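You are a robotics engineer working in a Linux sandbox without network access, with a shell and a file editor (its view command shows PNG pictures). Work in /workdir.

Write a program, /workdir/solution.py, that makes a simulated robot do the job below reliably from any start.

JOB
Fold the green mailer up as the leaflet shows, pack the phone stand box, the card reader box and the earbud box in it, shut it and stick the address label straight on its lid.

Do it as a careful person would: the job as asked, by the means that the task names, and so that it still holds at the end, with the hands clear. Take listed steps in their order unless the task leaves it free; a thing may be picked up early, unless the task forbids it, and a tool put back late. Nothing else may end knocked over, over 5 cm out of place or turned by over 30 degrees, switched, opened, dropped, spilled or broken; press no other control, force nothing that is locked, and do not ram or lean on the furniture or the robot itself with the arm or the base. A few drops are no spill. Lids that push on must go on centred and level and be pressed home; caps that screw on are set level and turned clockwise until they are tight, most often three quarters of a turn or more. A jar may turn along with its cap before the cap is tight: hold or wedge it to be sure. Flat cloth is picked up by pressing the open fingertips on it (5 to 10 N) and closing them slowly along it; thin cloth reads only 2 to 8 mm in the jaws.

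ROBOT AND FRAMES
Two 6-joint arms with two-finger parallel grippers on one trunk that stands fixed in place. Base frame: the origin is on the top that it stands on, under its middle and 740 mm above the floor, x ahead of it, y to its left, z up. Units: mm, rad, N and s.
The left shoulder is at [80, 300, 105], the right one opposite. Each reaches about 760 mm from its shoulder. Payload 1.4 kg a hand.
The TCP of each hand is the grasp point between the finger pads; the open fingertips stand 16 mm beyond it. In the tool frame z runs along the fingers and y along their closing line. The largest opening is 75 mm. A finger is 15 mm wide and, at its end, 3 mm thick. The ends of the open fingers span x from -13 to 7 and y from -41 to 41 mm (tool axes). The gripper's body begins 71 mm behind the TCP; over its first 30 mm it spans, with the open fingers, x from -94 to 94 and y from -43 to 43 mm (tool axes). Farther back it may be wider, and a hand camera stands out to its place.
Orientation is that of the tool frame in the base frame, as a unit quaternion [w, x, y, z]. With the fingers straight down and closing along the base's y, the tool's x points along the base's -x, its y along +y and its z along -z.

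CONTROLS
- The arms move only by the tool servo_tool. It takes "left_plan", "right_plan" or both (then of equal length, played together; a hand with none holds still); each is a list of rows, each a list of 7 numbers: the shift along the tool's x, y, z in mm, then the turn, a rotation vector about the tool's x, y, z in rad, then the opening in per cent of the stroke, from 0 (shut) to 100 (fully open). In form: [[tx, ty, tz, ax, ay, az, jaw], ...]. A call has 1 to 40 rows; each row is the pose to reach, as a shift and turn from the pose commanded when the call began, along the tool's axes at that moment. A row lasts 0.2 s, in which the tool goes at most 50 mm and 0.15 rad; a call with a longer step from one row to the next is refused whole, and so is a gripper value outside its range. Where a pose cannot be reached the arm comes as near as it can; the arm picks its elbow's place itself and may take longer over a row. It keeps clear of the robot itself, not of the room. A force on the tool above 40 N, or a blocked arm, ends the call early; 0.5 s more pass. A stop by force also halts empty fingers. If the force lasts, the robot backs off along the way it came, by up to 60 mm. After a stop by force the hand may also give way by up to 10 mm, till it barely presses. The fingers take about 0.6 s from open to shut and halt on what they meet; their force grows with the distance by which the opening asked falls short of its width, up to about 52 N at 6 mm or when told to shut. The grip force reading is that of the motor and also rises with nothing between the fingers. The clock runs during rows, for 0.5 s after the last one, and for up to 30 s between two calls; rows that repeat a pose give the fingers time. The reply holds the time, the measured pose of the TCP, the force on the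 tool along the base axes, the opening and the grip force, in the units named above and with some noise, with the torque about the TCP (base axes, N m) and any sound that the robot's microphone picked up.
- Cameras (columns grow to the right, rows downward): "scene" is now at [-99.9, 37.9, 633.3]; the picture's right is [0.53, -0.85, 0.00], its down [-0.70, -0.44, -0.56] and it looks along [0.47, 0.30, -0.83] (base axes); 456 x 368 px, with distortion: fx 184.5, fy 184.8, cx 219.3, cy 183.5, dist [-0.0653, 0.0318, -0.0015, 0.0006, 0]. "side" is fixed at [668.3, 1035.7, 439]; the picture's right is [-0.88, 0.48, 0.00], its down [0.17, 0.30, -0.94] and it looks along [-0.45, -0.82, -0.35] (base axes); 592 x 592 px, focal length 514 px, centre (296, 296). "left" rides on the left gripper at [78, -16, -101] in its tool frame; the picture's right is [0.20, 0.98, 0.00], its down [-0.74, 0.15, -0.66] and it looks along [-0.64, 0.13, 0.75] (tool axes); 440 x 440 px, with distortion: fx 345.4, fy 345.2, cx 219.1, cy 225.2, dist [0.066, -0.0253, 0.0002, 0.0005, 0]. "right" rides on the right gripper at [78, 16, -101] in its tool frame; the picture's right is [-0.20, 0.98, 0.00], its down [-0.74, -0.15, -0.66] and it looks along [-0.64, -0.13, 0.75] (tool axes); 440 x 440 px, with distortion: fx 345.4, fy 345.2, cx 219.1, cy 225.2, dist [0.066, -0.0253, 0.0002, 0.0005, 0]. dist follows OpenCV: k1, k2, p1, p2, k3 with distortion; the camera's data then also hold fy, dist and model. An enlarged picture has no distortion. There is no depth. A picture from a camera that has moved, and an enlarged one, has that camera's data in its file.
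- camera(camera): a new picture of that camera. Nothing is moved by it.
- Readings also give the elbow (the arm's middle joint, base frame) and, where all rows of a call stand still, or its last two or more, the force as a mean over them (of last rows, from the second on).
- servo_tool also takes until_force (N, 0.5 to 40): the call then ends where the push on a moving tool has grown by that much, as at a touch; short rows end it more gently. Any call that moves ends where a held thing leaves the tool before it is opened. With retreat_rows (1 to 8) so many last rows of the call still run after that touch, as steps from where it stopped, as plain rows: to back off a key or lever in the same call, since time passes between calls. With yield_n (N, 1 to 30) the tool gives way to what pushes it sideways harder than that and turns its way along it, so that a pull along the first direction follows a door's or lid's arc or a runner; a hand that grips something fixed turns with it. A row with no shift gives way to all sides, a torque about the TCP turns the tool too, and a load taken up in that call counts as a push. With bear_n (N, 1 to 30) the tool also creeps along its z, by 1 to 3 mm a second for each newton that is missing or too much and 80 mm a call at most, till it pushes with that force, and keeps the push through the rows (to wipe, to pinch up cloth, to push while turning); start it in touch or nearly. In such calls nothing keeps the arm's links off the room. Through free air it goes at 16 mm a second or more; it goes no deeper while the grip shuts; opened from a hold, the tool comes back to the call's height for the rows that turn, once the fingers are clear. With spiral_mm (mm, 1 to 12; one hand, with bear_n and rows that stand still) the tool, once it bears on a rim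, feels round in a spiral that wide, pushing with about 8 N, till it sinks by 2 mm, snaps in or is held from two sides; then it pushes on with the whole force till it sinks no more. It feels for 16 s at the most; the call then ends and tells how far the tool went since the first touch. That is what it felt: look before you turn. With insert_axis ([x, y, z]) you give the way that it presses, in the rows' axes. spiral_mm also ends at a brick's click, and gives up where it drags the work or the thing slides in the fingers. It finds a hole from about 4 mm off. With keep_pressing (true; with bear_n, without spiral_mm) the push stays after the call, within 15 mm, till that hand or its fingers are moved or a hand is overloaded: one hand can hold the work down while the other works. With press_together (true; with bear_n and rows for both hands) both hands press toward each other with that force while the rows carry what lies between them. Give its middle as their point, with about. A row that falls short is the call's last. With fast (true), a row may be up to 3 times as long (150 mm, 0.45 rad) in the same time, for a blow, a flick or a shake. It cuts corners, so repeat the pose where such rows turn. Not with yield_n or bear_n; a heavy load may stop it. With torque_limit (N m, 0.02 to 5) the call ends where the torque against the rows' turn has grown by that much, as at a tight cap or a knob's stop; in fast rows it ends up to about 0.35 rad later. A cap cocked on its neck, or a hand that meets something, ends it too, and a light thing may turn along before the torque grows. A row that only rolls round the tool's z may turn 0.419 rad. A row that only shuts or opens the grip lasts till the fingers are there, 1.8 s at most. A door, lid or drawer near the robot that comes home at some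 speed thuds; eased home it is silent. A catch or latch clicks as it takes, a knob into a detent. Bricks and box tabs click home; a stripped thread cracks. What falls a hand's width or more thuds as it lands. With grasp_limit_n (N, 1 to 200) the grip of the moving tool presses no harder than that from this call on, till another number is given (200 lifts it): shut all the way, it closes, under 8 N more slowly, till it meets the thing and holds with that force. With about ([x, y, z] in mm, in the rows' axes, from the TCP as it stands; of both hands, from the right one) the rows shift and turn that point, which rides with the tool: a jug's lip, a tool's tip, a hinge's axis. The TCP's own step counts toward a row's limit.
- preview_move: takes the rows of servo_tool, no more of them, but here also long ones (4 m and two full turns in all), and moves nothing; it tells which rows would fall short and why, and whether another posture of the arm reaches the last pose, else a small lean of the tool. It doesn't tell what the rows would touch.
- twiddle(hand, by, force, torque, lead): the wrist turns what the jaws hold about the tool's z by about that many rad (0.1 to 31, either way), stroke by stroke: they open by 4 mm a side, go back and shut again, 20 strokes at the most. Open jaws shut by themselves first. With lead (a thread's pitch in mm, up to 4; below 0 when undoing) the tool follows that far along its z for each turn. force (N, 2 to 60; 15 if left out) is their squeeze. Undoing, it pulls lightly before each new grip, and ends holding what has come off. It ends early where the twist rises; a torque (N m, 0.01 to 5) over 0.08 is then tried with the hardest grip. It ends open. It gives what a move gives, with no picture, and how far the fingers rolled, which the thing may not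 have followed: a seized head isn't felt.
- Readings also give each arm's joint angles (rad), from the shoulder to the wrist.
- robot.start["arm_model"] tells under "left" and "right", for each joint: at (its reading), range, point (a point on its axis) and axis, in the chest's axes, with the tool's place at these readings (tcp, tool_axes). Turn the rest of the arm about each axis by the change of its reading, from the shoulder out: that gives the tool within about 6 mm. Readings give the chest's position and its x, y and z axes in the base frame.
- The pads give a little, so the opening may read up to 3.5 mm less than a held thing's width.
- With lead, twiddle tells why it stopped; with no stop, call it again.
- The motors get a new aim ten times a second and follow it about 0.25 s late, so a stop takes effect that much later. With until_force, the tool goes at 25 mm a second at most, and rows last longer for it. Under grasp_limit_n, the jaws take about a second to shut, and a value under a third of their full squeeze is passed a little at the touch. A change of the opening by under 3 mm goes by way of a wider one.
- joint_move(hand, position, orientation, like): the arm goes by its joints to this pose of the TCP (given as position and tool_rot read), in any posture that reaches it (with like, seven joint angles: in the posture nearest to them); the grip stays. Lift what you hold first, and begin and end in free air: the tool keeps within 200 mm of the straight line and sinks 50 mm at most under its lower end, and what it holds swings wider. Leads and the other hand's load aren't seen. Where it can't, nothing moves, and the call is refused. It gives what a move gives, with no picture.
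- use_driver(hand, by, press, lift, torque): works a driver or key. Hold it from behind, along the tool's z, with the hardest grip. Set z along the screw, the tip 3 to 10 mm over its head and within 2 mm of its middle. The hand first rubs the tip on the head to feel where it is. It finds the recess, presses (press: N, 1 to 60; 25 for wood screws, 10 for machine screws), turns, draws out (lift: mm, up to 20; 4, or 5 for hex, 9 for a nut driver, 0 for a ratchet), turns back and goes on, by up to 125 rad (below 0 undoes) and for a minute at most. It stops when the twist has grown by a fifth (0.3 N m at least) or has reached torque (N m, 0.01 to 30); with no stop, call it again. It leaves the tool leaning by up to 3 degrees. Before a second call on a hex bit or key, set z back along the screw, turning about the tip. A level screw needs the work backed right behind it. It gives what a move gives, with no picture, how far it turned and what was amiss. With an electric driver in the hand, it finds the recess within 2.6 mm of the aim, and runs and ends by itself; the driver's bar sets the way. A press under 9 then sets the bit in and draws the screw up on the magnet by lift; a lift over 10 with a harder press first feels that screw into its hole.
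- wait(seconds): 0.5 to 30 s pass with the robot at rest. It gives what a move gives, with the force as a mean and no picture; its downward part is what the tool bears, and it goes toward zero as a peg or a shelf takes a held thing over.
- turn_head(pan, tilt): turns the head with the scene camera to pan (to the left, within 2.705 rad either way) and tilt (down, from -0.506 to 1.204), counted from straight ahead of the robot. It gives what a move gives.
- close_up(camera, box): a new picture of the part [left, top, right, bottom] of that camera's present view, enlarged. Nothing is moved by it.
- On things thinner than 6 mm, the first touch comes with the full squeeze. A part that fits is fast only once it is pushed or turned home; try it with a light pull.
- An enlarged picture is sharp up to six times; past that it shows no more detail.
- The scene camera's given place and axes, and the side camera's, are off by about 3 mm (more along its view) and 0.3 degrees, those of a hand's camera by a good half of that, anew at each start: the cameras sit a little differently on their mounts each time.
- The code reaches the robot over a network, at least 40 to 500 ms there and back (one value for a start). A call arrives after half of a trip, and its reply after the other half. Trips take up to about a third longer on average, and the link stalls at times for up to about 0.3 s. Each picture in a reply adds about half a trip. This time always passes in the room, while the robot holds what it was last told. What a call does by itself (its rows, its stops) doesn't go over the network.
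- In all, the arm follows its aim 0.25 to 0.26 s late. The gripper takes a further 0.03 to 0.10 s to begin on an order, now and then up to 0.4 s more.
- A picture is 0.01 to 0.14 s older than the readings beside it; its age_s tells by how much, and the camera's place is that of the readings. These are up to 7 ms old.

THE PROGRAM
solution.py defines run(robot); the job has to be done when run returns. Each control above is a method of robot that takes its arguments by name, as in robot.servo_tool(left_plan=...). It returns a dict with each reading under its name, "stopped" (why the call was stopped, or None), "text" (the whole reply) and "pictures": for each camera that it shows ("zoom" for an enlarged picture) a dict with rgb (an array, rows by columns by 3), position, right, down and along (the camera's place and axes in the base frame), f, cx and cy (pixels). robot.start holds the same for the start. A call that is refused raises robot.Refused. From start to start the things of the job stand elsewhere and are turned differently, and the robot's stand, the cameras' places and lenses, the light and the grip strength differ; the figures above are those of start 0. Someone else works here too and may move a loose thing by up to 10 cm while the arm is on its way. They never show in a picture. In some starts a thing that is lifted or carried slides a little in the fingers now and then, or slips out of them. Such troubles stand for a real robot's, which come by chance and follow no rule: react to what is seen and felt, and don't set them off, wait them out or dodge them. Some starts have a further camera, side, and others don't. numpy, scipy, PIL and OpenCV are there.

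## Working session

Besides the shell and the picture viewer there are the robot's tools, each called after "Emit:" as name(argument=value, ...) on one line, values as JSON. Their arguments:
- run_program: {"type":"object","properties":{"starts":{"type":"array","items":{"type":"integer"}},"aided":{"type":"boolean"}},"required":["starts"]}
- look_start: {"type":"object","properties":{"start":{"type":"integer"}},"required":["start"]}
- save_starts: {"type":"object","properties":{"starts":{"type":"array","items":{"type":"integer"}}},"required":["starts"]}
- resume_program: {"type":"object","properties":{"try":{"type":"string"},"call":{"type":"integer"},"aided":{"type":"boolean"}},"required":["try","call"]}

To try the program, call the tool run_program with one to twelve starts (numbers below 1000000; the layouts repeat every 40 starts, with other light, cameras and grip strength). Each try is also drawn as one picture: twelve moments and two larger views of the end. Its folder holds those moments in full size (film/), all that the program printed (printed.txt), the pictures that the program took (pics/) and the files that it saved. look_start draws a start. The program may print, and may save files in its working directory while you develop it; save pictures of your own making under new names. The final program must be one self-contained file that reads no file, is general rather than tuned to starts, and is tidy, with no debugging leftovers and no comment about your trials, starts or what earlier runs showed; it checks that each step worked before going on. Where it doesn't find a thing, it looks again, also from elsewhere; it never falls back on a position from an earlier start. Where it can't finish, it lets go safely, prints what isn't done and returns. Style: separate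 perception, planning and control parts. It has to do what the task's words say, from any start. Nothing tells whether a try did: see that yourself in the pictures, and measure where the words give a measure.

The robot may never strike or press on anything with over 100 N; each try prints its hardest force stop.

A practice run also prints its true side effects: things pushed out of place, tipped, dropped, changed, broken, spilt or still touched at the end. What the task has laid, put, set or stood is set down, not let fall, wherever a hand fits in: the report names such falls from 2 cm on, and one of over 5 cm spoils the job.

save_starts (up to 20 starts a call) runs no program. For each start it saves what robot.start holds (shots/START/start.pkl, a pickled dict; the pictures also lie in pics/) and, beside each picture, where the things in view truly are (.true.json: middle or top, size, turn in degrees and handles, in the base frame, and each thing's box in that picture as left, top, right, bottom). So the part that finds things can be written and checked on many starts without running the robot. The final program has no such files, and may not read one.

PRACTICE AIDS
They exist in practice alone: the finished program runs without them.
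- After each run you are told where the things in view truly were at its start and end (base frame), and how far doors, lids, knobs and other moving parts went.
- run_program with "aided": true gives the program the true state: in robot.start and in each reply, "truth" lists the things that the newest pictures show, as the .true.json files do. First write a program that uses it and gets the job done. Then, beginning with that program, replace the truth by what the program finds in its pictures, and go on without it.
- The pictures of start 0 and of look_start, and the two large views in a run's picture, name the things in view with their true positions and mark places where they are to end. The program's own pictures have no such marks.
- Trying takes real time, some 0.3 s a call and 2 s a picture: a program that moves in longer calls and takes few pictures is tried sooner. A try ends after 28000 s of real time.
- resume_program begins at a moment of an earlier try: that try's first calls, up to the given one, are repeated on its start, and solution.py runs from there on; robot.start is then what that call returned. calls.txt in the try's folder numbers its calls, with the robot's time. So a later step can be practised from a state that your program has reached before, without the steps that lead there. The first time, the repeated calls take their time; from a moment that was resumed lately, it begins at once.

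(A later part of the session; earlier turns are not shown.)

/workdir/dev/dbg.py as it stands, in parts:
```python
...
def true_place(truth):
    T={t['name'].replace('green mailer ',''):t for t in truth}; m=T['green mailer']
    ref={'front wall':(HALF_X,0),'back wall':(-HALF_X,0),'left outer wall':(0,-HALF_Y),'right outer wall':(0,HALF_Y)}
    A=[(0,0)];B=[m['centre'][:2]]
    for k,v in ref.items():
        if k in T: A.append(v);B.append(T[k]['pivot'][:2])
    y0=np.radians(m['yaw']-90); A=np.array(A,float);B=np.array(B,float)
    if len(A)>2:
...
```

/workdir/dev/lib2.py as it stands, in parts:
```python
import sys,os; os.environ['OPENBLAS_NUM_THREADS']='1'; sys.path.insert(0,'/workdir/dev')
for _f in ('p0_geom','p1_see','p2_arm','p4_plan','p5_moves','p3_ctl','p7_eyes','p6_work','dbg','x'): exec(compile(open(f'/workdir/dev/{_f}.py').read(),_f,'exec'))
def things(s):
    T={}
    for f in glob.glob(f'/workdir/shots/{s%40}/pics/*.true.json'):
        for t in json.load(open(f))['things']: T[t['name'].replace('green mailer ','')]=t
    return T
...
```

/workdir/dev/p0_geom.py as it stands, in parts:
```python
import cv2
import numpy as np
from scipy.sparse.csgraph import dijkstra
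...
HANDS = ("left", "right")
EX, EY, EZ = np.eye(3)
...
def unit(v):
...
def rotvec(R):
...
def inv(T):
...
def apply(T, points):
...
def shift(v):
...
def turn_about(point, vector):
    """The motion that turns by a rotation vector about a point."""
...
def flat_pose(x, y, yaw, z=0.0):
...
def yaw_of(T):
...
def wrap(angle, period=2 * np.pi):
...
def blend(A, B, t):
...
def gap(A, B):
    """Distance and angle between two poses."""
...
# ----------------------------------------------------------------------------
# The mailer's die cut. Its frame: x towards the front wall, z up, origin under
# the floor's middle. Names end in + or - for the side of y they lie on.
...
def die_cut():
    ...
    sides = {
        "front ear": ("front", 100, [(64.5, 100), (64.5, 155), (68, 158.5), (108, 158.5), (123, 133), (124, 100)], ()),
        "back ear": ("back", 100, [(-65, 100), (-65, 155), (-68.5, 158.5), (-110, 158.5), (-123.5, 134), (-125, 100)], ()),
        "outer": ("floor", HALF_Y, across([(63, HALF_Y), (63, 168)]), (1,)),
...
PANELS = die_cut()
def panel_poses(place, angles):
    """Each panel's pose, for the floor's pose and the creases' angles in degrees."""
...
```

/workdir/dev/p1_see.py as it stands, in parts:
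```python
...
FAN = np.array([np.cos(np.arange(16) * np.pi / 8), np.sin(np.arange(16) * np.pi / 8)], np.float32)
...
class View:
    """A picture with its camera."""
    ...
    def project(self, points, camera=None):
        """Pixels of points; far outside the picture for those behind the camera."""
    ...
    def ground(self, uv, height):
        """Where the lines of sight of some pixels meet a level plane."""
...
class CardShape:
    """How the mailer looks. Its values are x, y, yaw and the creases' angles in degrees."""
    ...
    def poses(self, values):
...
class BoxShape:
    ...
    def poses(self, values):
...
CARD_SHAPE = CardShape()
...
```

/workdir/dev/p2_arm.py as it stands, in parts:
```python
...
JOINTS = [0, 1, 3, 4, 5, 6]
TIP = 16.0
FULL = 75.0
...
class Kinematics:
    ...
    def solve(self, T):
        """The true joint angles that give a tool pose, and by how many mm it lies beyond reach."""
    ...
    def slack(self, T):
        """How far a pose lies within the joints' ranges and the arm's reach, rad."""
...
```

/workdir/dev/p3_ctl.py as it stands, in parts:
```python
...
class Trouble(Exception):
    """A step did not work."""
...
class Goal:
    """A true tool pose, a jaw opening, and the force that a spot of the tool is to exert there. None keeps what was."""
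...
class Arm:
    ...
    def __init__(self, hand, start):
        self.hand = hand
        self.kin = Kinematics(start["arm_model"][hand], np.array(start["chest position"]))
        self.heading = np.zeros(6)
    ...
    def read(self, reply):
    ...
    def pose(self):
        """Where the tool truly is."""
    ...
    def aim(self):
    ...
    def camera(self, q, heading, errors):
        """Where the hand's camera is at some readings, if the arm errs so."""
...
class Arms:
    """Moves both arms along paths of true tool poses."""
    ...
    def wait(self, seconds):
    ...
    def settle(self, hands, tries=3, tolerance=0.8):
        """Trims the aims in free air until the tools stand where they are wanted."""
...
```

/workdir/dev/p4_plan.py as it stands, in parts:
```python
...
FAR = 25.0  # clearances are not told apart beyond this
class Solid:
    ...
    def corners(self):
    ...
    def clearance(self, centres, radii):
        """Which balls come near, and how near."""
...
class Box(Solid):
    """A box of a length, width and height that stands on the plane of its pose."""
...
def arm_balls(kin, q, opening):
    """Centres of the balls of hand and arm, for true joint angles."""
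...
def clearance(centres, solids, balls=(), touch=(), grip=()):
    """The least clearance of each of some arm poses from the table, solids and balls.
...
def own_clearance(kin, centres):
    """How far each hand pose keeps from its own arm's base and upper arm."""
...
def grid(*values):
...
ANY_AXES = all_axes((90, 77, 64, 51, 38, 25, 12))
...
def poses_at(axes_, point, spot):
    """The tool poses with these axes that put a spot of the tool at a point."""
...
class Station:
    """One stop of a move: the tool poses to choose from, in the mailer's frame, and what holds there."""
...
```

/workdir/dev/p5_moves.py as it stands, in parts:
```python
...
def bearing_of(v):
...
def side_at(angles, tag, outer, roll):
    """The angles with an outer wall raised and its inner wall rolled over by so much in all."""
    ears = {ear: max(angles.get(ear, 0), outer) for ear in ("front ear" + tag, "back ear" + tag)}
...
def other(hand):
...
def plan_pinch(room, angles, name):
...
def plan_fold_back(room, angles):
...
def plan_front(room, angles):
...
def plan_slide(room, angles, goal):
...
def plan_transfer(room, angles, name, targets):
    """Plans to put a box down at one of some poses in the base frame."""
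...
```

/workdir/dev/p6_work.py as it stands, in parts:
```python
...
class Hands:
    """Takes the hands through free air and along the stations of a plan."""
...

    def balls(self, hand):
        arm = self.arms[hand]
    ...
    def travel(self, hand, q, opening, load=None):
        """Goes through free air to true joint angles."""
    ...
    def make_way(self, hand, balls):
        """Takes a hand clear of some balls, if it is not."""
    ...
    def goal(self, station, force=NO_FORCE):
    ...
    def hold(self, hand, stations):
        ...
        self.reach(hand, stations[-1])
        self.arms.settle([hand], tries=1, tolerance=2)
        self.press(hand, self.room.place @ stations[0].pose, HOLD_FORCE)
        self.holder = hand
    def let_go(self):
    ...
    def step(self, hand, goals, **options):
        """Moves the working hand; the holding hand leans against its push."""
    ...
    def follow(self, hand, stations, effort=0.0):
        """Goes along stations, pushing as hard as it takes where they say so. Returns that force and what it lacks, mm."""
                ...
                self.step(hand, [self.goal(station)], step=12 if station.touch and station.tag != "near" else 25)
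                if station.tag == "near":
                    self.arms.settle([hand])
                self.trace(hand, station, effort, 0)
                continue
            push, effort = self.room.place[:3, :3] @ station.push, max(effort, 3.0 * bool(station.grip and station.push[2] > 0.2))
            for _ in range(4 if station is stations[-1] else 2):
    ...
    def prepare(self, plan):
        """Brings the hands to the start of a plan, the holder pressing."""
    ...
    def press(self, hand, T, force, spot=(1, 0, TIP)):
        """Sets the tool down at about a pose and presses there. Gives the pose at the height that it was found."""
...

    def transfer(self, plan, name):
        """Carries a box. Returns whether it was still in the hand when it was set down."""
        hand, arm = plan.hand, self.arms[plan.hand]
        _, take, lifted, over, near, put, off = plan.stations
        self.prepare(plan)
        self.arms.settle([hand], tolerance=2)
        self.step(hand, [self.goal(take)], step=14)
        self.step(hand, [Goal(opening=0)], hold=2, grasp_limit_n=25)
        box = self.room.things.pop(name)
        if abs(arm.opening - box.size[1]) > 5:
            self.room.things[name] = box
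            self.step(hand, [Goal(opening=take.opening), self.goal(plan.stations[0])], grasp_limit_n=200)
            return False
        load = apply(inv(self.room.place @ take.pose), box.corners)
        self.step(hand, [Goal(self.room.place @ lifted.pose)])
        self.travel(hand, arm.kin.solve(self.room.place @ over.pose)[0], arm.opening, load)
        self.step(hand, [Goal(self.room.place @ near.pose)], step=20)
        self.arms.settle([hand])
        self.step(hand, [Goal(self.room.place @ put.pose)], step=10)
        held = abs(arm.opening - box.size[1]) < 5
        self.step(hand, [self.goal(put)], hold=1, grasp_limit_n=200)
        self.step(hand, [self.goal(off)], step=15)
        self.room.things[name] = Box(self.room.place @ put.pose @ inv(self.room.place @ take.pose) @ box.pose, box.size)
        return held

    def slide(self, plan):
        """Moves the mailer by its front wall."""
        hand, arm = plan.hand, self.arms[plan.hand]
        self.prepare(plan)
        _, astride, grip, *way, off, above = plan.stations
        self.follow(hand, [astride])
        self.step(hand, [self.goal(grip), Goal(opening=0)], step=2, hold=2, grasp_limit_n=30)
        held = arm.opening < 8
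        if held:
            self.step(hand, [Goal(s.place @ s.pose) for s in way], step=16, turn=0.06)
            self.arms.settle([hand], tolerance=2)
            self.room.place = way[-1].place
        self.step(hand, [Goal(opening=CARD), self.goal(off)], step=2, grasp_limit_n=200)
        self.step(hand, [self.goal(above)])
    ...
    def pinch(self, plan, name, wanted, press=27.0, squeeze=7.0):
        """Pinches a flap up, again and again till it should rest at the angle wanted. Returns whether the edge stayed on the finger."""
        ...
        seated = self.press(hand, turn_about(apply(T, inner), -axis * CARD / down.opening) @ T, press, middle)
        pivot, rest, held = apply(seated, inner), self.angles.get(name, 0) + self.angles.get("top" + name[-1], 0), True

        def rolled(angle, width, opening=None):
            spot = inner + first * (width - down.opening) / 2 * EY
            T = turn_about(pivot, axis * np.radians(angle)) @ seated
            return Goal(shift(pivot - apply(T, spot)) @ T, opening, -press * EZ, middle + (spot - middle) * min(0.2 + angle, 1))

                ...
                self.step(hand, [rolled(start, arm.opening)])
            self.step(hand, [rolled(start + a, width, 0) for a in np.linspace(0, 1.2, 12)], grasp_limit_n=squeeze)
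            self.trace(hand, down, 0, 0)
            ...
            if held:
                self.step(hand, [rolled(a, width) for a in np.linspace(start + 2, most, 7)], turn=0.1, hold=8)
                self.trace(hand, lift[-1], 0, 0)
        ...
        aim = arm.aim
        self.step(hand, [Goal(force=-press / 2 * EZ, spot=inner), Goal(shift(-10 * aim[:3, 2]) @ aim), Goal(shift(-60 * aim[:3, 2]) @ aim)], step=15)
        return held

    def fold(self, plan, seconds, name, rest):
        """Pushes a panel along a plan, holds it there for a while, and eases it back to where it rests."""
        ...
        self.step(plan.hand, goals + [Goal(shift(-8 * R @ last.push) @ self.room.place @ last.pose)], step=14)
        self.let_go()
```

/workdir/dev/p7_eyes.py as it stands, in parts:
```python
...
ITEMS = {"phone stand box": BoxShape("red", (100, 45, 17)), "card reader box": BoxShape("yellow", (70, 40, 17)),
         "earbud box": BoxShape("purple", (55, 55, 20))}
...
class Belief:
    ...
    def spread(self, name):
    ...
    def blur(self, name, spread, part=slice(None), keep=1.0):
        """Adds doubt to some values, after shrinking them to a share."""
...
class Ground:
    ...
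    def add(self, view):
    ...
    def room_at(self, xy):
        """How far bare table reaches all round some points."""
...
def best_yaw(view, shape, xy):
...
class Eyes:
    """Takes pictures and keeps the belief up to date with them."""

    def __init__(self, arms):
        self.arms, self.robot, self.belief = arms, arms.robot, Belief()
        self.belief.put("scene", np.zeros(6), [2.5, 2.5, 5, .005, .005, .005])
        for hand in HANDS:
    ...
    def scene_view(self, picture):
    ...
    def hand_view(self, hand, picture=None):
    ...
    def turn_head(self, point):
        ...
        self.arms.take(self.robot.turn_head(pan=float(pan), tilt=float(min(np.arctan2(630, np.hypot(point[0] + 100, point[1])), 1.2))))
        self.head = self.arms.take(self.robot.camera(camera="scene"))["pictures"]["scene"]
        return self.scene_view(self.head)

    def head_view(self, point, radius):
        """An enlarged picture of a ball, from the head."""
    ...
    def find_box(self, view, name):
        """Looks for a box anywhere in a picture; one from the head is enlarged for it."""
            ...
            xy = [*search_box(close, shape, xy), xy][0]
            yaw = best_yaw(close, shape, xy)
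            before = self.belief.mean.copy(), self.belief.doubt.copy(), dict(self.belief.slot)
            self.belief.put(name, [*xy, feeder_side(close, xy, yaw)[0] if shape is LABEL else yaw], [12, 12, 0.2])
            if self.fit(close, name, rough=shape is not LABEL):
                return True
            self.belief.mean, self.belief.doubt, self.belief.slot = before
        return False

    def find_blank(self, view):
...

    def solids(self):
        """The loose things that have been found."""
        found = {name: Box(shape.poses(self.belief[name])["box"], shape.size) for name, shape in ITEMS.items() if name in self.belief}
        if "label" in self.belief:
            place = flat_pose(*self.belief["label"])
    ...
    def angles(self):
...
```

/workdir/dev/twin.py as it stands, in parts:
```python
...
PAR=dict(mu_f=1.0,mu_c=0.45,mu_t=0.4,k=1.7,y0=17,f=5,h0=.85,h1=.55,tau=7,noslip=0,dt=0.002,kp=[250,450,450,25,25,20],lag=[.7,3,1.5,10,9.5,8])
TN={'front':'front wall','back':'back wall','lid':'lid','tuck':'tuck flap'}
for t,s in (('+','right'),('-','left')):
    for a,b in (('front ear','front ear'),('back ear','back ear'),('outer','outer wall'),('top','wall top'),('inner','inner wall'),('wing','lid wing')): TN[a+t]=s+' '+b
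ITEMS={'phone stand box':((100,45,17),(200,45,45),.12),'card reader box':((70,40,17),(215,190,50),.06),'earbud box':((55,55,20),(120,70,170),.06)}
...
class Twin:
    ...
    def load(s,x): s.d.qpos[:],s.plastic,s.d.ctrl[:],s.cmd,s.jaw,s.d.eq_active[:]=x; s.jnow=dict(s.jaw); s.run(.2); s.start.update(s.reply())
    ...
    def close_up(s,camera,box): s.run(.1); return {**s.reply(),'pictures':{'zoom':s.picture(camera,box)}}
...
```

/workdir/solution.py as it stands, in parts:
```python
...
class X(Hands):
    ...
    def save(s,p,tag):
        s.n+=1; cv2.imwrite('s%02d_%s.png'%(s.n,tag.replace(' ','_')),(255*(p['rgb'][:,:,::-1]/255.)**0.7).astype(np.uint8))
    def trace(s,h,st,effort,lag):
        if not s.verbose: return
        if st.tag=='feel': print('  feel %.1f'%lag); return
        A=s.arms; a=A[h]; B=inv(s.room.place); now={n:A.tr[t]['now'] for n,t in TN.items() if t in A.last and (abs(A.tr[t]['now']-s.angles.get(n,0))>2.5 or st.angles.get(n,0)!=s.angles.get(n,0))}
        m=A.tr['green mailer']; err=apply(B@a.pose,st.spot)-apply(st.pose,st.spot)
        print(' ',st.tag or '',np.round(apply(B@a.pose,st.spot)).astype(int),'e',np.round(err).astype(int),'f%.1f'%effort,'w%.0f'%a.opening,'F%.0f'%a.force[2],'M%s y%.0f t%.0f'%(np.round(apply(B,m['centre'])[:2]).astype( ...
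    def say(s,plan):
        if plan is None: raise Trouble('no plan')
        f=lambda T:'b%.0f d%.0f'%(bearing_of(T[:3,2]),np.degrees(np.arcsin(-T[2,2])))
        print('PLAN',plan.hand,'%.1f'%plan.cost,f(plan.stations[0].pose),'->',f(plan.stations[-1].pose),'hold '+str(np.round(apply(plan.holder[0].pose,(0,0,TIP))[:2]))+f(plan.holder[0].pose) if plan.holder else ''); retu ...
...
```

```bash
cd /workdir; python3 - <<'E'
s=open('/workdir/dev/p7_eyes.py').read()
s=s.replace('''    def solids(self):
        """The loose things that have been found."""
        found = {name: Box(shape.poses(self.belief[name])["box"], shape.size) for name, shape in ITEMS.items() if name in self.belief}
''','''    def track(self, view):
        """Fits the mailer to a picture; if it is not where it was, looks farther round."""
        self.belief.blur("mailer", [0.5, 0.5, 0.003], slice(3))
        if self.fit(view, "mailer"):
            return True
        before = copy.deepcopy(self.belief)
        self.belief.blur("mailer", [40, 40, 0.15], slice(3))
        if len(before.last[2]) >= 30 and self.fit(view, "mailer", (12, 7, 4, 2.5, 2), rough=True):
            return True
        self.belief = before
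        return False

    def expect(self, angles=(), spread=3.0, place=None, slip=0.0):
        """Takes note of what a move should have done to the mailer, and by how many mm that may have slipped."""
        for name in angles:
            self.belief.put("mailer", angles[name], spread, 3 + CARD_SHAPE.creases.index(name))
        if place is not None:
            self.belief.put("mailer", [*place[:2, 3], yaw_of(place)], np.zeros(3), slice(3))
        self.belief.blur("mailer", [slip, slip, slip / 120], slice(3))

    def solids(self):
        """The loose things that have been found."""
        found = {name: Box(shape.poses(self.belief[name])["box"], shape.size) for name, shape in ITEMS.items() if name in self.belief}
''')
s=s.replace('''            before = self.belief.mean.copy(), self.belief.doubt.copy(), dict(self.belief.slot)
''','''            before = copy.deepcopy(self.belief)
''').replace('''            self.belief.mean, self.belief.doubt, self.belief.slot = before
''','''            self.belief = before
''')
s=s.replace('''            yaw = best_yaw(close, shape, xy)
''','''            yaw, was = best_yaw(close, shape, xy), self.belief[name][2] if known else 0.0
            yaw = was + wrap(yaw - was, np.pi / 2 if shape.size[0] == shape.size[1] else np.pi)
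''')
s=s.replace('''        self.head = self.arms.take(self.robot.camera(camera="scene"))["pictures"]["scene"]
        return self.scene_view(self.head)
''','''        return self.whole_view()

    def whole_view(self):
        self.head = self.arms.take(self.robot.camera(camera="scene"))["pictures"]["scene"]
        return self.scene_view(self.head)
''')
open('/workdir/dev/p7_eyes.py','w').write(s)
s=open('/workdir/dev/p0_geom.py').read()
s=s.replace("import cv2\n","import copy\n\nimport cv2\n",1)
open('/workdir/dev/p0_geom.py','w').write(s)

s=open('/workdir/dev/p5_moves.py').read()
s+='''

def lookouts(room, angles, hand, mount, aims, distances, rng, balls=(), count=400):
    """True joint angles, well clear of everything, at which a hand's camera looks down at one of some points."""
    turned = ANY_AXES[rng.integers(len(ANY_AXES), size=5 * count)]
    sight = unit(mount[:3, :3] @ [0, -0.25, 1])
    turned = turned[(turned @ sight)[:, 2] < -0.6][:count]
    spots = mount[:3, 3] + rng.uniform(*distances, (len(turned), 1)) * sight
    T = poses_at(turned, np.asarray(aims)[rng.integers(len(aims), size=len(turned))], spots)
    kin = room.kins[hand]
    q = kin.solve(T)[0]
    q = q[(kin.slack(T) > 0.1) & (np.abs(q[:, 4] - np.pi / 2) < 1.1) & (T[:, 2, 3] > 110)]
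    if not len(q):
        return q
    centres = arm_balls(kin, q, FULL)
    return q[np.minimum(clearance(centres, room.solids(angles), balls), own_clearance(kin, centres)) >= FAR - 1]


def blank_points(place, angles):
    return np.vstack([apply(T, np.c_[PANELS[name].outline, np.zeros(len(PANELS[name].outline))]) for name, T in panel_poses(place, angles).items()])


def distance_to_blank(xy, places):
    """How far some points lie from the flat blank at the nearest of some places."""
    points = np.c_[xy, np.zeros(len(xy))]
    return np.min([((apply(inv(place), points)[:, :2] @ FAN) - extents).max(1) for place in places for extents in CardShape.extents.values()], 0)


def parking(room, ground, name, places):
    """Poses on bare table where a box is out of the way of a blank at some places."""
    box, xy = room.things[name], np.column_stack(grid(np.arange(-200, 700, 25), np.arange(-750, 751, 25)))
    away = distance_to_blank(xy, places) - box.radius
    free = np.min([np.linalg.norm(xy - thing.middle[:2], axis=1) - thing.radius for thing in room.things.values() if thing is not box], 0, initial=1e3)
    reach = np.min([np.abs(np.linalg.norm(xy - kin.base[:2], axis=1) - 300) for kin in room.kins.values()], 0)
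    cost = np.linalg.norm(xy - box.middle[:2], axis=1) / 400 + 4 * np.exp(-away / 50) + (reach / 130) ** 4
    cost[(ground.room_at(xy) < box.radius + 5) | (free < box.radius + 25) | (away < 20)] = np.inf
    return [flat_pose(*xy[i], yaw) for i in np.argsort(cost)[:30:3] if np.isfinite(cost[i]) for yaw in np.arange(4) * np.pi / 4]
'''
open('/workdir/dev/p5_moves.py','w').write(s)

s=open('/workdir/dev/p6_work.py').read()
s=s.replace('''    def __init__(self, arms):
        self.arms = arms
''','''    def __init__(self, arms, eyes):
        self.arms, self.eyes = arms, eyes
''')
s=s.replace('''    def balls(self, hand):''','''    def refresh(self):
        self.room.place, self.room.things, self.angles = self.eyes.place, self.eyes.solids(), self.eyes.angles

    def expect(self, *args, **more):
        self.eyes.expect(*args, **more)
        self.refresh()

    def glance(self, hand):
        """Lines a hand up with the mailer by its own camera."""
        was = self.room.place
        self.eyes.track(self.eyes.hand_view(hand))
        self.refresh()
        distance, turn = gap(was, self.room.place)
        if distance + 150 * turn > 25:
            raise Trouble("the mailer has moved")

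    def balls(self, hand):''')
s=s.replace('''        self.arms.settle([hand], tries=1, tolerance=2)
        self.press(''','''        self.glance(hand)
        self.press(''')
s=s.replace('''                if station.tag == "near":
                    self.arms.settle([hand])
''','''                if station.tag == "near":
                    self.glance(hand)
                    self.step(hand, [self.goal(station)])
                    self.arms.settle([hand])
''')
a=s.index('    def transfer('); b=s.index('    def slide(')
s=s[:a]+'''    def transfer(self, plan, name):
        """Carries a box from where the hand's camera finds it."""
        hand, arm, was = plan.hand, self.arms[plan.hand], self.room.things[name]
        above, take, lifted, over, near, put, off = plan.stations
        place = self.room.place
        self.prepare(plan)
        found = self.eyes.find_box(self.eyes.hand_view(hand), name)
        self.refresh()
        box = self.room.things[name]
        distance, turn = gap(was.pose, box.pose)
        if not found or distance + 60 * turn > 30:
            raise Trouble(f"the {name} is not where it was")
        source = box.pose @ inv(was.pose) @ place
        self.step(hand, [Goal(shift(22 * EZ) @ source @ take.pose)])
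        self.arms.settle([hand], tolerance=2)
        self.step(hand, [Goal(source @ take.pose)], step=12)
        self.step(hand, [Goal(opening=0)], hold=2, grasp_limit_n=25)
        if abs(arm.opening - box.size[1]) > 5:
            self.step(hand, [Goal(opening=take.opening), Goal(source @ above.pose)], grasp_limit_n=200)
            raise Trouble(f"the {name} was missed")
        held = inv(source @ take.pose) @ box.pose
        del self.room.things[name]
        self.step(hand, [Goal(source @ lifted.pose)])
        self.travel(hand, arm.kin.solve(place @ over.pose)[0], arm.opening, apply(held @ inv(box.pose), box.corners))
        self.step(hand, [Goal(place @ near.pose)], step=20)
        self.arms.settle([hand])
        self.step(hand, [Goal(place @ put.pose)], step=10)
        self.step(hand, [Goal(opening=put.opening)], hold=1, grasp_limit_n=200)
        self.step(hand, [Goal(place @ off.pose)], step=15)
        T = place @ put.pose @ held
        self.eyes.belief.put(name, [*T[:2, 3], yaw_of(T)], [4, 4, 0.08])
        found = self.eyes.find_box(self.eyes.hand_view(hand), name)
        self.refresh()
        if not found:
            raise Trouble(f"the {name} was lost on the way")

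'''+s[b:]
s=s.replace('''            self.room.place = way[-1].place
''','''            self.expect(place=way[-1].place, slip=4)
''')
s=s.replace('''        self.follow(hand, [astride])
''','''        self.glance(hand)
        self.follow(hand, [astride])
''')
s=s.replace('''        pivot, rest, held = apply(seated, inner),''','''        seated = turn_about(apply(seated, middle), axis * (rotvec(arm.pose[:3, :3] @ seated[:3, :3].T) @ axis)) @ seated
        self.trace(hand, Station(T[None], 0, {}, tag="feel"), 0, np.degrees(rotvec(seated[:3, :3] @ T[:3, :3].T) @ axis))
        pivot, rest, held = apply(seated, inner),''')
s=s.replace('''        def rolled(angle, width, opening=None):''','''        def rolled(angle, width, opening=None, share=1.0):''')
s=s.replace('''middle + (spot - middle) * min(0.2 + angle, 1))''','''middle + (spot - middle) * min(share, 1))''')
s=s.replace('''            self.step(hand, [rolled(start + a, width, 0) for a in np.linspace(0, 1.2, 12)], grasp_limit_n=squeeze)''','''            self.step(hand, [rolled(start + max(a - 2, 0), width, 0, a / 2 + (rest > 8)) for a in np.linspace(0, 4.4, 10 if rest > 8 else 24)], grasp_limit_n=squeeze)''')
s=s.replace("np.linspace(start + 2, most, 7)","np.linspace(start + 4, most, 7)")
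s=s.replace('''        self.step(hand, [Goal(force=-press / 2 * EZ, spot=inner), Goal(shift(-10 * aim[:3, 2]) @ aim), Goal(shift(-60 * aim[:3, 2]) @ aim)], step=15)
        return held''','''        self.step(hand, [Goal(force=-press / 2 * EZ, spot=inner), Goal(shift(-10 * aim[:3, 2]) @ aim), Goal(shift(-60 * aim[:3, 2]) @ aim)], step=15)
        self.expect({name: rest}, 8, slip=3)
        return held''')
s=s.replace('''        self.let_go()
''','''        self.let_go()
        self.expect({name: rest}, 8, slip=4)
''') if s.endswith("self.let_go()\n") else s
open('/workdir/dev/p6_work.py','w').write(s)
E
cat > dev/p8_job.py <<'E'


# ----------------------------------------------------------------------------
# The job, step by step
# ----------------------------------------------------------------------------

class Job(Hands):

    def __init__(self, robot):
        arms = Arms(robot)
        super().__init__(arms, Eyes(arms))

    def attempt(self, step, *args, tries=4):
        """Runs a step; after trouble it frees the hands, looks again and starts the step anew."""
        for left in range(tries)[::-1]:
            try:
                return step(*args)
            except Trouble as trouble:
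                print(f"{step.__name__}: {trouble}")
                self.let_go()
                if not left:
                    raise
                self.look_round()

    def look(self, *hands):
        """Looks at the mailer from the head and from some hands."""
        for hand in hands:
            self.eyes.track(self.eyes.hand_view(hand))
        self.eyes.track(self.eyes.head_view(apply(self.eyes.place, (-50, 0, 40)), 230))
        self.refresh()

    def look_round(self):
        self.look()
        view = self.eyes.whole_view()
        self.eyes.ground.add(view)
        for name in ("label", *ITEMS):
            self.eyes.find_box(view, name)
        self.refresh()

    def survey(self):
        """Finds the things, and learns how each arm errs by looking at the blank from several postures."""
        eyes, view = self.eyes, self.eyes.scene_view(self.eyes.head)
        if not eyes.find_blank(view):
            raise Trouble("the mailer was not found")
        for name in ("label", *ITEMS):
            eyes.find_box(view, name)
        self.refresh()
        aims = apply(self.room.place, [(x, y, 0) for x in (-90, 0, 80) for y in (-130, 0, 130)])
        for hand in sorted(HANDS, key=lambda h: np.linalg.norm(self.arms[h].tip - aims[4])):
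            arm, used = self.arms[hand], []
            self.make_way(other(hand), [np.array([[*aims[4][:2], z, 200] for z in (100, 300)])])
            for _ in range(8):
                q = lookouts(self.room, {}, hand, arm.mount, aims, (260, 380), self.rng, [self.balls(other(hand))])
                fresh = np.min([np.minimum(np.linalg.norm(q - each, axis=1), 1.3) for each in used], 0) if used else 0
                self.travel(hand, q[np.argmax(fresh - 0.3 * np.linalg.norm(q - arm.true_q, axis=1))], FULL)
                if eyes.fit(eyes.hand_view(hand), "mailer", (12, 7, 4, 2.5, 2), rough=len(used) < 3):
                    used.append(arm.true_q)
                self.refresh()
                if len(used) == 5:
                    break
            else:
                raise Trouble(f"the {hand} arm could not be calibrated")
        for point in ((200, -500), (200, 500), self.room.place[:2, 3]):
            view = eyes.turn_head(point)
            eyes.ground.add(view)
            for name in ("label", *ITEMS):
                if name not in eyes.belief:
                    eyes.find_box(view, name)
        self.refresh()

    def park(self, name, places):
        """Moves a box out of the way of the blank at some places, if it is in it."""
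        box = self.room.things[name]
        if distance_to_blank(box.corners[:, :2], places).min() < 70:
            self.transfer(self.planned(plan_transfer(self.room, self.angles, name, parking(self.room, self.eyes.ground, name, places))), name)

    def planned(self, plan):
        if plan is None:
            raise Trouble("no way to do it was found")
        return plan

    def lift(self, name, wanted):
        """Pinches a flap up till it rests at an angle."""
        plan = self.planned(plan_pinch(self.room, self.angles, name))
        self.pinch(plan, name, wanted)
        self.look(plan.hand)
        if self.angles[name] + self.angles.get("top" + name[-1], 0) < wanted - 6:
            raise Trouble(f"the {name} flap did not stay up")

    def move_mailer(self, goal):
        for _ in range(5):
            distance, turn = gap(self.room.place, goal)
            if distance + 150 * turn < 15:
                return
            plan = self.planned(plan_slide(self.room, self.angles, goal))
            self.slide(plan)
            self.look(plan.hand)
        raise Trouble("the mailer did not follow")

    def stand(self, plan, name, seconds, least):
        self.fold(self.planned(plan), seconds, name, 90)
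        self.look(plan.hand)
        if self.angles[name] < least:
            raise Trouble(f"the {name} panel did not stay up")
E
cat > dev/x.py <<'E'

# ---- dev experiment helper (aided)
import os
TN={'front':'front wall','back':'back wall','lid':'lid','tuck':'tuck flap'}
for t_,s_ in (('+','right'),('-','left')):
    for a_,b_ in (('front ear','front ear'),('back ear','back ear'),('outer','outer wall'),('top','wall top'),('inner','inner wall'),('wing','lid wing')): TN[a_+t_]=s_+' '+b_
class Proxy:
    def __init__(s,robot): s.r=robot; s.n=0; s.start=robot.start; s.Refused=robot.Refused; s.tr={}; s.last=[]; s.t=0; s.note(robot.start)
    def note(s,r):
        T=r.get('truth') or []; s.truth=T; s.t=r.get('time_s',s.t)
        for t in T: s.tr[t['name'].replace('green mailer ','')]=t
        s.last=[t['name'].replace('green mailer ','') for t in T]
        for l in r.get('text','').splitlines():
            if 'heard' in l or 'sound' in l.lower(): print('  SOUND',l[:100])
    def __getattr__(s,k):
        def f(**a): s.n+=1; r=getattr(s.r,k)(**a); s.note(r); return r
        return f
def ang(a): return ' '.join('%s=%.0f'%(k.replace('ront ear','e').replace('ack ear','e'),v) for k,v in a.items() if abs(v)>1.5)
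class XE(Eyes):
    TRUE=True; LOG=False
    def truth_angles(s): R=s.robot; return {n:R.tr[t]['now'] for n,t in TN.items() if t in R.last}
    def track(s,view):
        R=s.robot; ta=s.truth_angles(); before=copy.deepcopy(s.belief)
        if s.TRUE: s.expect(ta,0.7)
        ok=Eyes.track(s,view); z,n,met=s.belief.last
        o=''
        if 'green mailer' in R.last:
            m=R.tr['green mailer']; o='err %s %.1f'%(np.round(s.place[:2,3]-m['centre'][:2]).astype(int),wrap(np.degrees(yaw_of(s.place))-m['yaw'],90))
        if s.LOG or not ok: print('   see',view.source,ok,'%d/%d'%(met.sum(),len(met)),o)
        s.k=getattr(s,'k',0)+1; v=copy.copy(view); v.eye=None; v.known={}; v.smooth=v.shares=None
        pickle.dump((v,before['mailer'],before.spread('mailer'),s.belief['mailer'],ta,ok,R.truth),open('v%03d.pkl'%s.k,'wb'))
        return ok
class X(Job):
    @staticmethod
    def get(robot,verbose=1):
        P=Proxy(robot)
        if 'arm_model' in robot.start and robot.start.get('time_s',0)==0:
            c=X.__new__(X); A=Arms(P); Hands.__init__(c,A,XE(A)); c.done=[]; c.n=0; c.side=View(robot.start['pictures']['side']) if 'side' in robot.start['pictures'] else None
        else:
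            for f in sorted(glob.glob('/workdir/runs/*/ck_*_%.1f.pkl'%robot.start['time_s']))[::-1]:
                c,P.n,P.tr=pickle.load(open(f,'rb'))
                if np.abs(c.arms['left'].q-np.array(robot.start['left_joint angles'])[JOINTS]).max()<.01: break
            else: raise Exception('no checkpoint')
            print('resumed',f)
        c.robot=c.arms.robot=c.eyes.robot=P; c.verbose=verbose; return c
    def do(s,tag,f,*a,tries=2):
        if tag in s.done: return
        t=time.time(); s.attempt(f,*a,tries=tries); s.done.append(tag); s.obs(tag); P=s.robot; s.arms.wait(0.5)
        s.robot=s.arms.robot=s.eyes.robot=None
        pickle.dump((s,P.n,P.tr),open('ck_%s_%.1f.pkl'%(tag.replace(' ','_'),P.t),'wb')); s.robot=s.arms.robot=s.eyes.robot=P
        M=s.room.place; print('DONE',tag,'call',P.n,'t=%.0f'%P.t,np.round(M[:2,3]),'%.0f'%np.degrees(yaw_of(M)),ang(s.angles))
    def look(s,*h):
        Job.look(s,*h)
        if s.eyes.TRUE and s.side and len(s.eyes.truth_angles())<14:
            s.snap(apply(s.room.place,(-30,0,40)),170,'side'); s.expect(s.eyes.truth_angles(),0.7)
    def obs(s,tag): pass
    def snap(s,P,half=100,tag=''):
        if s.side is None: return
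        c=s.side; uv=c.project(np.array(P,float)); k=c.f[0]*half/apply(inv(c.pose),P)[2]
        try: r=s.arms.take(s.robot.close_up(camera='side',box=[int(uv[0]-k),int(uv[1]-k),int(uv[0]+k),int(uv[1]+k)]))
        except s.robot.Refused: return
        s.save(r['pictures']['zoom'],tag)
    def cam(s,cam,tag=''): s.save(s.arms.take(s.robot.camera(camera=cam))['pictures'][cam],tag)
    def save(s,p,tag):
        s.n+=1; cv2.imwrite('s%02d_%s.png'%(s.n,tag.replace(' ','_')),(255*(p['rgb'][:,:,::-1]/255.)**0.7).astype(np.uint8))
    def trace(s,h,st,effort,lag):
        if not s.verbose: return
        if st.tag=='feel': print('  feel %.1f'%lag); return
        A=s.arms; R=s.robot; a=A[h]; B=inv(s.room.place); now={n:R.tr[t]['now'] for n,t in TN.items() if t in R.last and (abs(R.tr[t]['now']-s.angles.get(n,0))>2.5 or abs(st.angles.get(n,0)-s.angles.get(n,0))>2.5)}
        m=R.tr.get('green mailer'); err=apply(B@a.pose,st.spot)-apply(st.pose,st.spot)
        print(' ',st.tag or '',np.round(apply(B@a.pose,st.spot)).astype(int),'e',np.round(err).astype(int),'f%.0f'%effort,'w%.0f'%a.opening,'M%s y%.0f t%.0f'%(np.round(apply(B,m['centre'])[:2]).astype(int),wrap(m['yaw']-np.degrees(yaw_of(s.room.place)),90),m.get('tilt',0)) if 'green mailer' in R.last else '',ang(now))
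    def planned(s,plan):
        plan=Job.planned(s,plan)
        f=lambda T:'b%.0f d%.0f'%(bearing_of(T[:3,2]),np.degrees(np.arcsin(-T[2,2])))
        if s.verbose: print('PLAN',plan.hand,'%.1f'%plan.cost,f(plan.stations[0].pose),'->',f(plan.stations[-1].pose),'hold '+str(np.round(apply(plan.holder[0].pose,(0,0,TIP))[:2]))+f(plan.holder[0].pose) if plan.holder else '')
        return plan
E
cat > dev/b.sh <<'E'
cd /workdir; cat dev/p0_geom.py dev/p1_see.py dev/p2_arm.py dev/p7_eyes.py dev/p4_plan.py dev/p5_moves.py dev/p3_ctl.py dev/p6_work.py dev/p8_job.py dev/dbg.py dev/x.py dev/e.py > solution.py; python3 -m py_compile solution.py
E
cat > dev/e.py <<'E'
def run(robot):
    c=X.get(robot); XE.LOG=True
    f0=XE.fit
    def fit(s,v,n,*a,**k):
        ok=f0(s,v,n,*a,**k); z,_,met=s.belief.last; print('   fit',v.source,n[:6],ok,'%d/%d'%(met.sum(),len(met)),'z%.1f'%np.linalg.norm(z),np.round(s.belief[n][:2]-s.robot.tr.get({'mailer':'green mailer','label':'address label'}.get(n,n),{'centre':[0,0]})['centre'][:2])); return ok
    XE.fit=fit
    c.do('survey',c.survey); XE.fit=f0
    W=flat_pose(300,100,np.radians(8))
    for n in ITEMS: c.do('park '+n[:4],c.park,n,[blend(c.room.place,W,t) for t in (0,.5,1)])
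    c.do('pf',c.lift,'front',45)
    c.do('slide',c.move_mailer,W)
    c.do('pb',c.lift,'back',22)
    c.do('back',lambda:c.stand(plan_fold_back(c.room,c.angles),'back',20,80),tries=1)
    c.do('front',lambda:c.stand(plan_front(c.room,c.angles),'front',20,80),tries=1)
E
sh dev/b.sh; sed -i "s/'p6_work','dbg'/'p6_work','p8_job','dbg'/" dev/lib2.py; cat dev/tw.py; grep -n "def " dev/twin.py | cut -c1-150; for s in $(seq 0 39); do [ -f shots/$s/pics/000_side.png ] && echo -n "$s "; done
```

```text
# python3 dev/tw.py START [k=v ...] : runs solution.py on the twin
import sys; sys.path.insert(0,'/workdir/dev')
from twin import *
kw={a.split('=')[0]:eval(a.split('=',1)[1]) for a in sys.argv[2:]}; filming=kw.pop('film',None)
t0=time.time(); r=Twin(int(sys.argv[1]),**kw); r.filming=filming; os.makedirs('/tmp/tw',exist_ok=True); os.chdir('/tmp/tw')
g={'__name__':'solution'}; exec(compile(open('/workdir/solution.py').read(),'solution.py','exec'),g); g['CAL23']={h:list(r.kin[h].errors) for h in HANDS}; g['TW']=r
try: g['run'](r)
finally:
    print('sim %.0fs real %.0fs calls %d peak %.0fN hits %s'%(r.d.time,time.time()-t0,r.calls,r.peak,r.hits))
    if r.film: r.save()
10:def things(s):
15:def mailer(T):
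24:def S(v): return ' '.join('%.6g'%x for x in np.ravel(v))
25:def Q(R): x,y,z,w=Rotation.from_matrix(R).as_quat(); return [w,x,y,z]
29:    def __init__(s,start,errors=True,angles=None,place=None,aided=True,items=True,**par):
37:        def mesh(pts): meshes.append(f'<mesh name="m{len(meshes)}" vertex="{S(np.array(pts)/1000)}"/>'); return f'type="mesh" mesh="m{len(meshes)-1
38:        def cap(a,b,r,t='capsule'): return f'type="{t}" fromto="{S(np.r_[a,b]/1000)}" size="{r/1000}"'
57:        def panel(n):
90:    def _rp(s,r,h): w,x,y,z=r[h+'_tool_rot']; return pose(Rotation.from_quat([x,y,z,w]).as_matrix(),r[h+'_position'])
91:    def qread(s,h): K=s.kin[h]; q=s.d.qpos[s.qi[h]]; return q-K.departure(q-K.errors[:6])
92:    def tool(s,h): return pose(s.d.site(h).xmat.reshape(3,3),s.d.site(h).xpos*1000)
93:    def body(s,n): return pose(s.d.body(n).xmat.reshape(3,3),s.d.body(n).xpos*1000)
94:    def angles(s): return dict(zip(s.cn,np.degrees(s.d.qpos[s.ci])))
95:    def contacts(s):
100:    def force(s,h): return sum([f*(b.startswith(h)-a.startswith(h)) for a,b,f,_ in s.contacts()],np.zeros(3))
101:    def touching(s):
107:    def run(s,t,to=None):
124:    def state(s): return s.d.qpos.copy(),s.plastic.copy(),s.d.ctrl.copy(),dict(s.cmd),dict(s.jaw),s.d.eq_active.copy()
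125:    def load(s,x): s.d.qpos[:],s.plastic,s.d.ctrl[:],s.cmd,s.jaw,s.d.eq_active[:]=x; s.jnow=dict(s.jaw); s.run(.2); s.start.update(s.reply())
126:    def servo_tool(s,left_plan=None,right_plan=None,until_force=None,grasp_limit_n=None,fast=False):
146:    def wait(s,seconds): s.run(min(seconds,5)); return s.reply()
147:    def turn_head(s,pan,tilt): s.head=[pan,tilt]; return s.reply()
148:    def camera(s,camera): s.run(.1); return {**s.reply(),'pictures':{camera:s.picture(camera)}}
149:    def close_up(s,camera,box): s.run(.1); return {**s.reply(),'pictures':{'zoom':s.picture(camera,box)}}
150:    def truth(s):
154:    def reply(s,stopped=None,text=''):
162:    def _faces(s):
181:    def render(s,C,f,c,size):
201:    def picture(s,cam,box=None):
211:    def shot(s,az=30,el=35,half=200,at=(0,0,50),tag=''):
214:    def save(s,cols=5,most=20): montage([s.film[i] for i in np.unique(np.linspace(0,len(s.film)-1,most).round().astype(int))],cols)
0 1 2 3 4 5 6 7 8 9 10 11 12 13 14 15 16 17 18 19 20 21 22 23 24 25 26 27 28 29 30 31 32 33 34 35 36 37 38 39 
```

```bash
cd /workdir; export MALLOC_TRIM_THRESHOLD_=1000000000 MALLOC_MMAP_THRESHOLD_=1000000000; sed -n 1,9p dev/twin.py | cut -c1-250; sed -n 150,153p dev/twin.py | cut -c1-400; sed -n 162,180p dev/twin.py | cut -c1-260; timeout 500 python3 dev/tw.py 23 2>&1 | tail -40
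```

```text
"""Local MuJoCo stand-in for the robot (dev only)."""
import mujoco, os, sys
for _f in ('p0_geom','p1_see','p2_arm','dbg'): exec(open(f'/workdir/dev/{_f}.py').read())
from scipy.spatial import ConvexHull
PAR=dict(mu_f=1.0,mu_c=0.45,mu_t=0.4,k=1.7,y0=17,f=5,h0=.85,h1=.55,tau=7,noslip=0,dt=0.002,kp=[250,450,450,25,25,20],lag=[.7,3,1.5,10,9.5,8])
TN={'front':'front wall','back':'back wall','lid':'lid','tuck':'tuck flap'}
for t,s in (('+','right'),('-','left')):
    for a,b in (('front ear','front ear'),('back ear','back ear'),('outer','outer wall'),('top','wall top'),('inner','inner wall'),('wing','lid wing')): TN[a+t]=s+' '+b
ITEMS={'phone stand box':((100,45,17),(200,45,45),.12),'card reader box':((70,40,17),(215,190,50),.06),'earbud box':((55,55,20),(120,70,170),.06)}
    def truth(s):
        M=s.body('floor'); o=[dict(name='green mailer',centre=list(apply(M,(0,0,1.5))),yaw=np.degrees(yaw_of(M))+90,tilt=np.degrees(np.arccos(min(1,M[2,2]))))]
        o+=[dict(name='green mailer '+TN[n],now=a,pivot=list(apply(s.body(n),PANELS[n].pivot))) for n,a in s.angles().items()]
        return o+[dict(name=n,centre=list(s.body(n)[:3,3]),yaw=np.degrees(yaw_of(s.body(n)))) for n in s.loose]
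    def _faces(s):
        s.faces=[]; m=s.m
        for g in range(1,m.ngeom):
            t,z=m.geom_type[g],m.geom_size[g]*1000; n=m.geom(g).name
            if n in PANELS: continue
            if t==7: i=m.geom_dataid[g]; V=m.mesh_vert[m.mesh_vertadr[i]:m.mesh_vertadr[i]+m.mesh_vertnum[i]]*1000.
            elif t==6: V=np.array([(a,b,c) for a in(-1,1) for b in(-1,1) for c in(-1,1)])*z
            else: V=np.array([(z[0]*np.cos(a),z[0]*np.sin(a),c*(z[1]+(z[0]*.6 if t==3 else 0))) for a in np.arange(8)*np.pi/4 for c in(-1,1)])
            H=ConvexHull(V); F=[]
            for e in np.unique(np.round(H.equations,3),axis=0):
                W=V[np.abs(V@e[:3]+e[3])<.2]
                if len(W)<3: continue
                c=W.mean(0); u=unit(W[0]-c); F.append((W[np.argsort(np.arctan2((W-c)@np.cross(e[:3],u),(W-c)@u))],e[:3],m.geom_rgba[g,:3]*255))
            s.faces.append((g,n,F))
        for n,p in PANELS.items():
            o=p.outline; col=np.array([78,128,92.]); F=[(np.c_[o,np.full(len(o),z)],EZ*(1 if z else -1),col) for z in(0,3)]; sg=np.sign(cv2.contourArea(o.astype(np.float32),True))
            for a,b in zip(o,np.roll(o,-1,0)): F.append((np.array([(*a,0),(*b,0),(*b,3),(*a,3)]),unit([(b-a)[1]*sg,(a-b)[0]*sg,0]),np.array([120,100,70.]) if any((a==c[0]).all() and (b==c[1]).all() for c in p.cuts) else col))
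            if n=='floor': F+=[(np.c_[sl,np.full(4,3.05)],EZ,np.array([50,40,30.])) for sl in SLOTS]
            s.faces.append((None,n,F))
Traceback (most recent call last):
  File "/workdir/dev/tw.py", line 5, in <module>
    t0=time.time(); r=Twin(int(sys.argv[1]),**kw); r.filming=filming; os.makedirs('/tmp/tw',exist_ok=True); os.chdir('/tmp/tw')
                      ~~~~^^^^^^^^^^^^^^^^^^^^^^^
  File "/workdir/dev/twin.py", line 34, in __init__
    if errors: s.kin[h].errors=rng.normal(0,1,30)*Kinematics.SPREAD*0.7; s.kin[h].errors[12:24]=0
                               ~~~~~~~~~~~~~~~~~~^~~~~~~~~~~~~~~~~~
ValueError: operands could not be broadcast together with shapes (30,) (36,) 
```

```bash
cd /workdir; export MALLOC_TRIM_THRESHOLD_=1000000000 MALLOC_MMAP_THRESHOLD_=1000000000; sed -i 's/rng.normal(0,1,30)/rng.normal(0,1,36)/' dev/twin.py; sed -i "s/if 'arm_model' in robot.start and robot.start.get('time_s',0)==0:/if 'arm_model' in robot.start and robot.start.get('time_s',0)<2:/" dev/x.py; sh dev/b.sh; timeout 560 python3 dev/tw.py 23 2>&1 | tail -60 | cut -c1-200
```

```text
Traceback (most recent call last):
  File "/workdir/dev/tw.py", line 5, in <module>
    t0=time.time(); r=Twin(int(sys.argv[1]),**kw); r.filming=filming; os.makedirs('/tmp/tw',exist_ok=True); os.chdir('/tmp/tw')
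                      ~~~~^^^^^^^^^^^^^^^^^^^^^^^
  File "/workdir/dev/twin.py", line 89, in __init__
    s.start={**s.reply(),'arm_model':st['arm_model'],'pictures':{c:s.picture(c) for c in('scene','left','right')}}; s.start['pictures']['side']=st['pictures']['side']
                                                                   ~~~~~~~~~^^^
  File "/workdir/dev/twin.py", line 206, in picture
    else: e=s.kin[cam].errors; C=s.kin[cam].forward(s.qread(cam))@s.mount[cam]; true=s.tool(cam)@s.mount[cam]@pose(rot(e[27:]),e[24:27])
                                                                                                                   ~~~^^^^^^^^
  File "<string>", line 27, in rot
cv2.error: OpenCV(4.12.0) /io/opencv/modules/calib3d/src/calibration_base.cpp:131: error: (-2:Unspecified error) in function 'void cv::Rodrigues(cv::InputArray, cv::OutputArray, cv::OutputArray)'
> Input matrix must be 1x3 or 3x1 for a rotation vector, or 3x3 for a rotation matrix:
>     '((srcSz == Size(3, 1) || srcSz == Size(1, 3)) && srccn == 1) || (srcSz == Size(1, 1) && srccn == 3) || (srcSz == Size(3, 3) && srccn == 1)'
> where
>     'srcSz' is [1 x 9]
```

```bash
cd /workdir; export MALLOC_TRIM_THRESHOLD_=1000000000 MALLOC_MMAP_THRESHOLD_=1000000000; sed -i 's/rot(e\[27:\])/rot(e[27:30])/' dev/twin.py; timeout 560 python3 dev/tw.py 23 2>&1 | tail -60 | cut -c1-200
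```

```text
   fit scene mailer True 404/406 z0.5 [-2. -3.]
   fit scene phone  True 106/106 z0.2 [-6. -4.]
   fit scene card r True 82/82 z0.4 [-4. -0.]
   fit scene earbud True 83/84 z0.2 [-4. -4.]
   fit left mailer True 106/106 z2.4 [-2. -3.]
   fit left mailer True 158/170 z0.6 [-2. -2.]
   fit left mailer True 91/94 z0.9 [-3. -2.]
   fit left mailer True 216/226 z0.7 [-2. -3.]
   fit left mailer True 158/165 z0.7 [-3. -2.]
   fit right mailer True 230/230 z1.7 [-2. -2.]
   fit right mailer True 251/251 z0.9 [-2. -2.]
   fit right mailer True 109/113 z0.8 [-2. -2.]
   fit right mailer True 221/233 z1.6 [-1. -1.]
   fit right mailer True 211/237 z0.9 [-1. -1.]
sim 43s real 23s calls 11 peak 0N hits {}
Traceback (most recent call last):
  File "/workdir/dev/tw.py", line 7, in <module>
    try: g['run'](r)
         ~~~~~~~~^^^
  File "solution.py", line 2169, in run
    c.do('survey',c.survey); XE.fit=f0
    ~~~~^^^^^^^^^^^^^^^^^^^
  File "solution.py", line 2136, in do
    pickle.dump((s,P.n,P.tr),open('ck_%s_%.1f.pkl'%(tag.replace(' ','_'),P.t),'wb')); s.robot=s.arms.robot=s.eyes.robot=P
    ~~~~~~~~~~~^^^^^^^^^^^^^^^^^^^^^^^^^^^^^^^^^^^^^^^^^^^^^^^^^^^^^^^^^^^^^^^^^^^^^
_pickle.PicklingError: Can't pickle <class 'solution.X'>: it's not the same object as solution.X
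```

```bash
cd /workdir; export MALLOC_TRIM_THRESHOLD_=1000000000 MALLOC_MMAP_THRESHOLD_=1000000000; cat >> dev/dbg.py <<'E'
class Pk(pickle.Pickler):
    def persistent_id(s,o): return o.__name__ if isinstance(o,type) and globals().get(o.__name__) is o and o.__module__==Pk.__module__ else None
class Un(pickle.Unpickler):
    def persistent_load(s,n): return globals()[n]
def dump(o,f):
    with open(f,'wb') as h: Pk(h).dump(o)
def undump(f): return Un(open(f,'rb')).load()
E
python3 - <<'E'
s=open('/workdir/dev/x.py').read()
s=s.replace("""pickle.dump((v,before['mailer'],before.spread('mailer'),s.belief['mailer'],ta,ok,R.truth),open('v%03d.pkl'%s.k,'wb'))""","""dump((v,before['mailer'],before.spread('mailer'),s.belief['mailer'],ta,ok,R.truth),'v%03d.pkl'%s.k)""")
s=s.replace("pickle.load(open(f,'rb'))","undump(f)")
s=s.replace("""pickle.dump((s,P.n,P.tr),open('ck_%s_%.1f.pkl'%(tag.replace(' ','_'),P.t),'wb'))""","""dump((s,P.n,P.tr),'ck_%s_%.1f.pkl'%(tag.replace(' ','_'),P.t))""")
open('/workdir/dev/x.py','w').write(s)
E
sh dev/b.sh; timeout 560 python3 dev/tw.py 23 2>&1 | tail -n +15 | cut -c1-200 | awk 'NR<=45'
```

```text
DONE survey call 32 t=43 [258.  94.] -4 
PLAN right 0.1 b0 d90 -> b0 d90 
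DONE park phon call 48 t=60 [259.  94.] -4 
park: no way to do it was found
   see scene True 385/385 err [-1 -1] -0.1
park: no way to do it was found
sim 61s real 26s calls 24 peak 4N hits {}
Traceback (most recent call last):
  File "/workdir/dev/tw.py", line 7, in <module>
    try: g['run'](r)
         ~~~~~~~~^^^
  File "solution.py", line 2178, in run
    for n in ITEMS: c.do('park '+n[:4],c.park,n,[blend(c.room.place,W,t) for t in (0,.5,1)])
                    ~~~~^^^^^^^^^^^^^^^^^^^^^^^^^^^^^^^^^^^^^^^^^^^^^^^^^^^^^^^^^^^^^^^^^^^^
  File "solution.py", line 2141, in do
    t=time.time(); s.attempt(f,*a,tries=tries); s.done.append(tag); s.obs(tag); P=s.robot; s.arms.wait(0.5)
                   ~~~~~~~~~^^^^^^^^^^^^^^^^^^
  File "solution.py", line 1971, in attempt
    return step(*args)
  File "solution.py", line 2029, in park
    self.transfer(self.planned(plan_transfer(self.room, self.angles, name, parking(self.room, self.eyes.ground, name, places))), name)
                  ~~~~~~~~~~~~^^^^^^^^^^^^^^^^^^^^^^^^^^^^^^^^^^^^^^^^^^^^^^^^^^^^^^^^^^^^^^^^^^^^^^^^^^^^^^^^^^^^^^^^^^^^^^^^^
  File "solution.py", line 2166, in planned
    plan=Job.planned(s,plan)
  File "solution.py", line 2033, in planned
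    raise Trouble("no way to do it was found")
solution.Trouble: no way to do it was found
```

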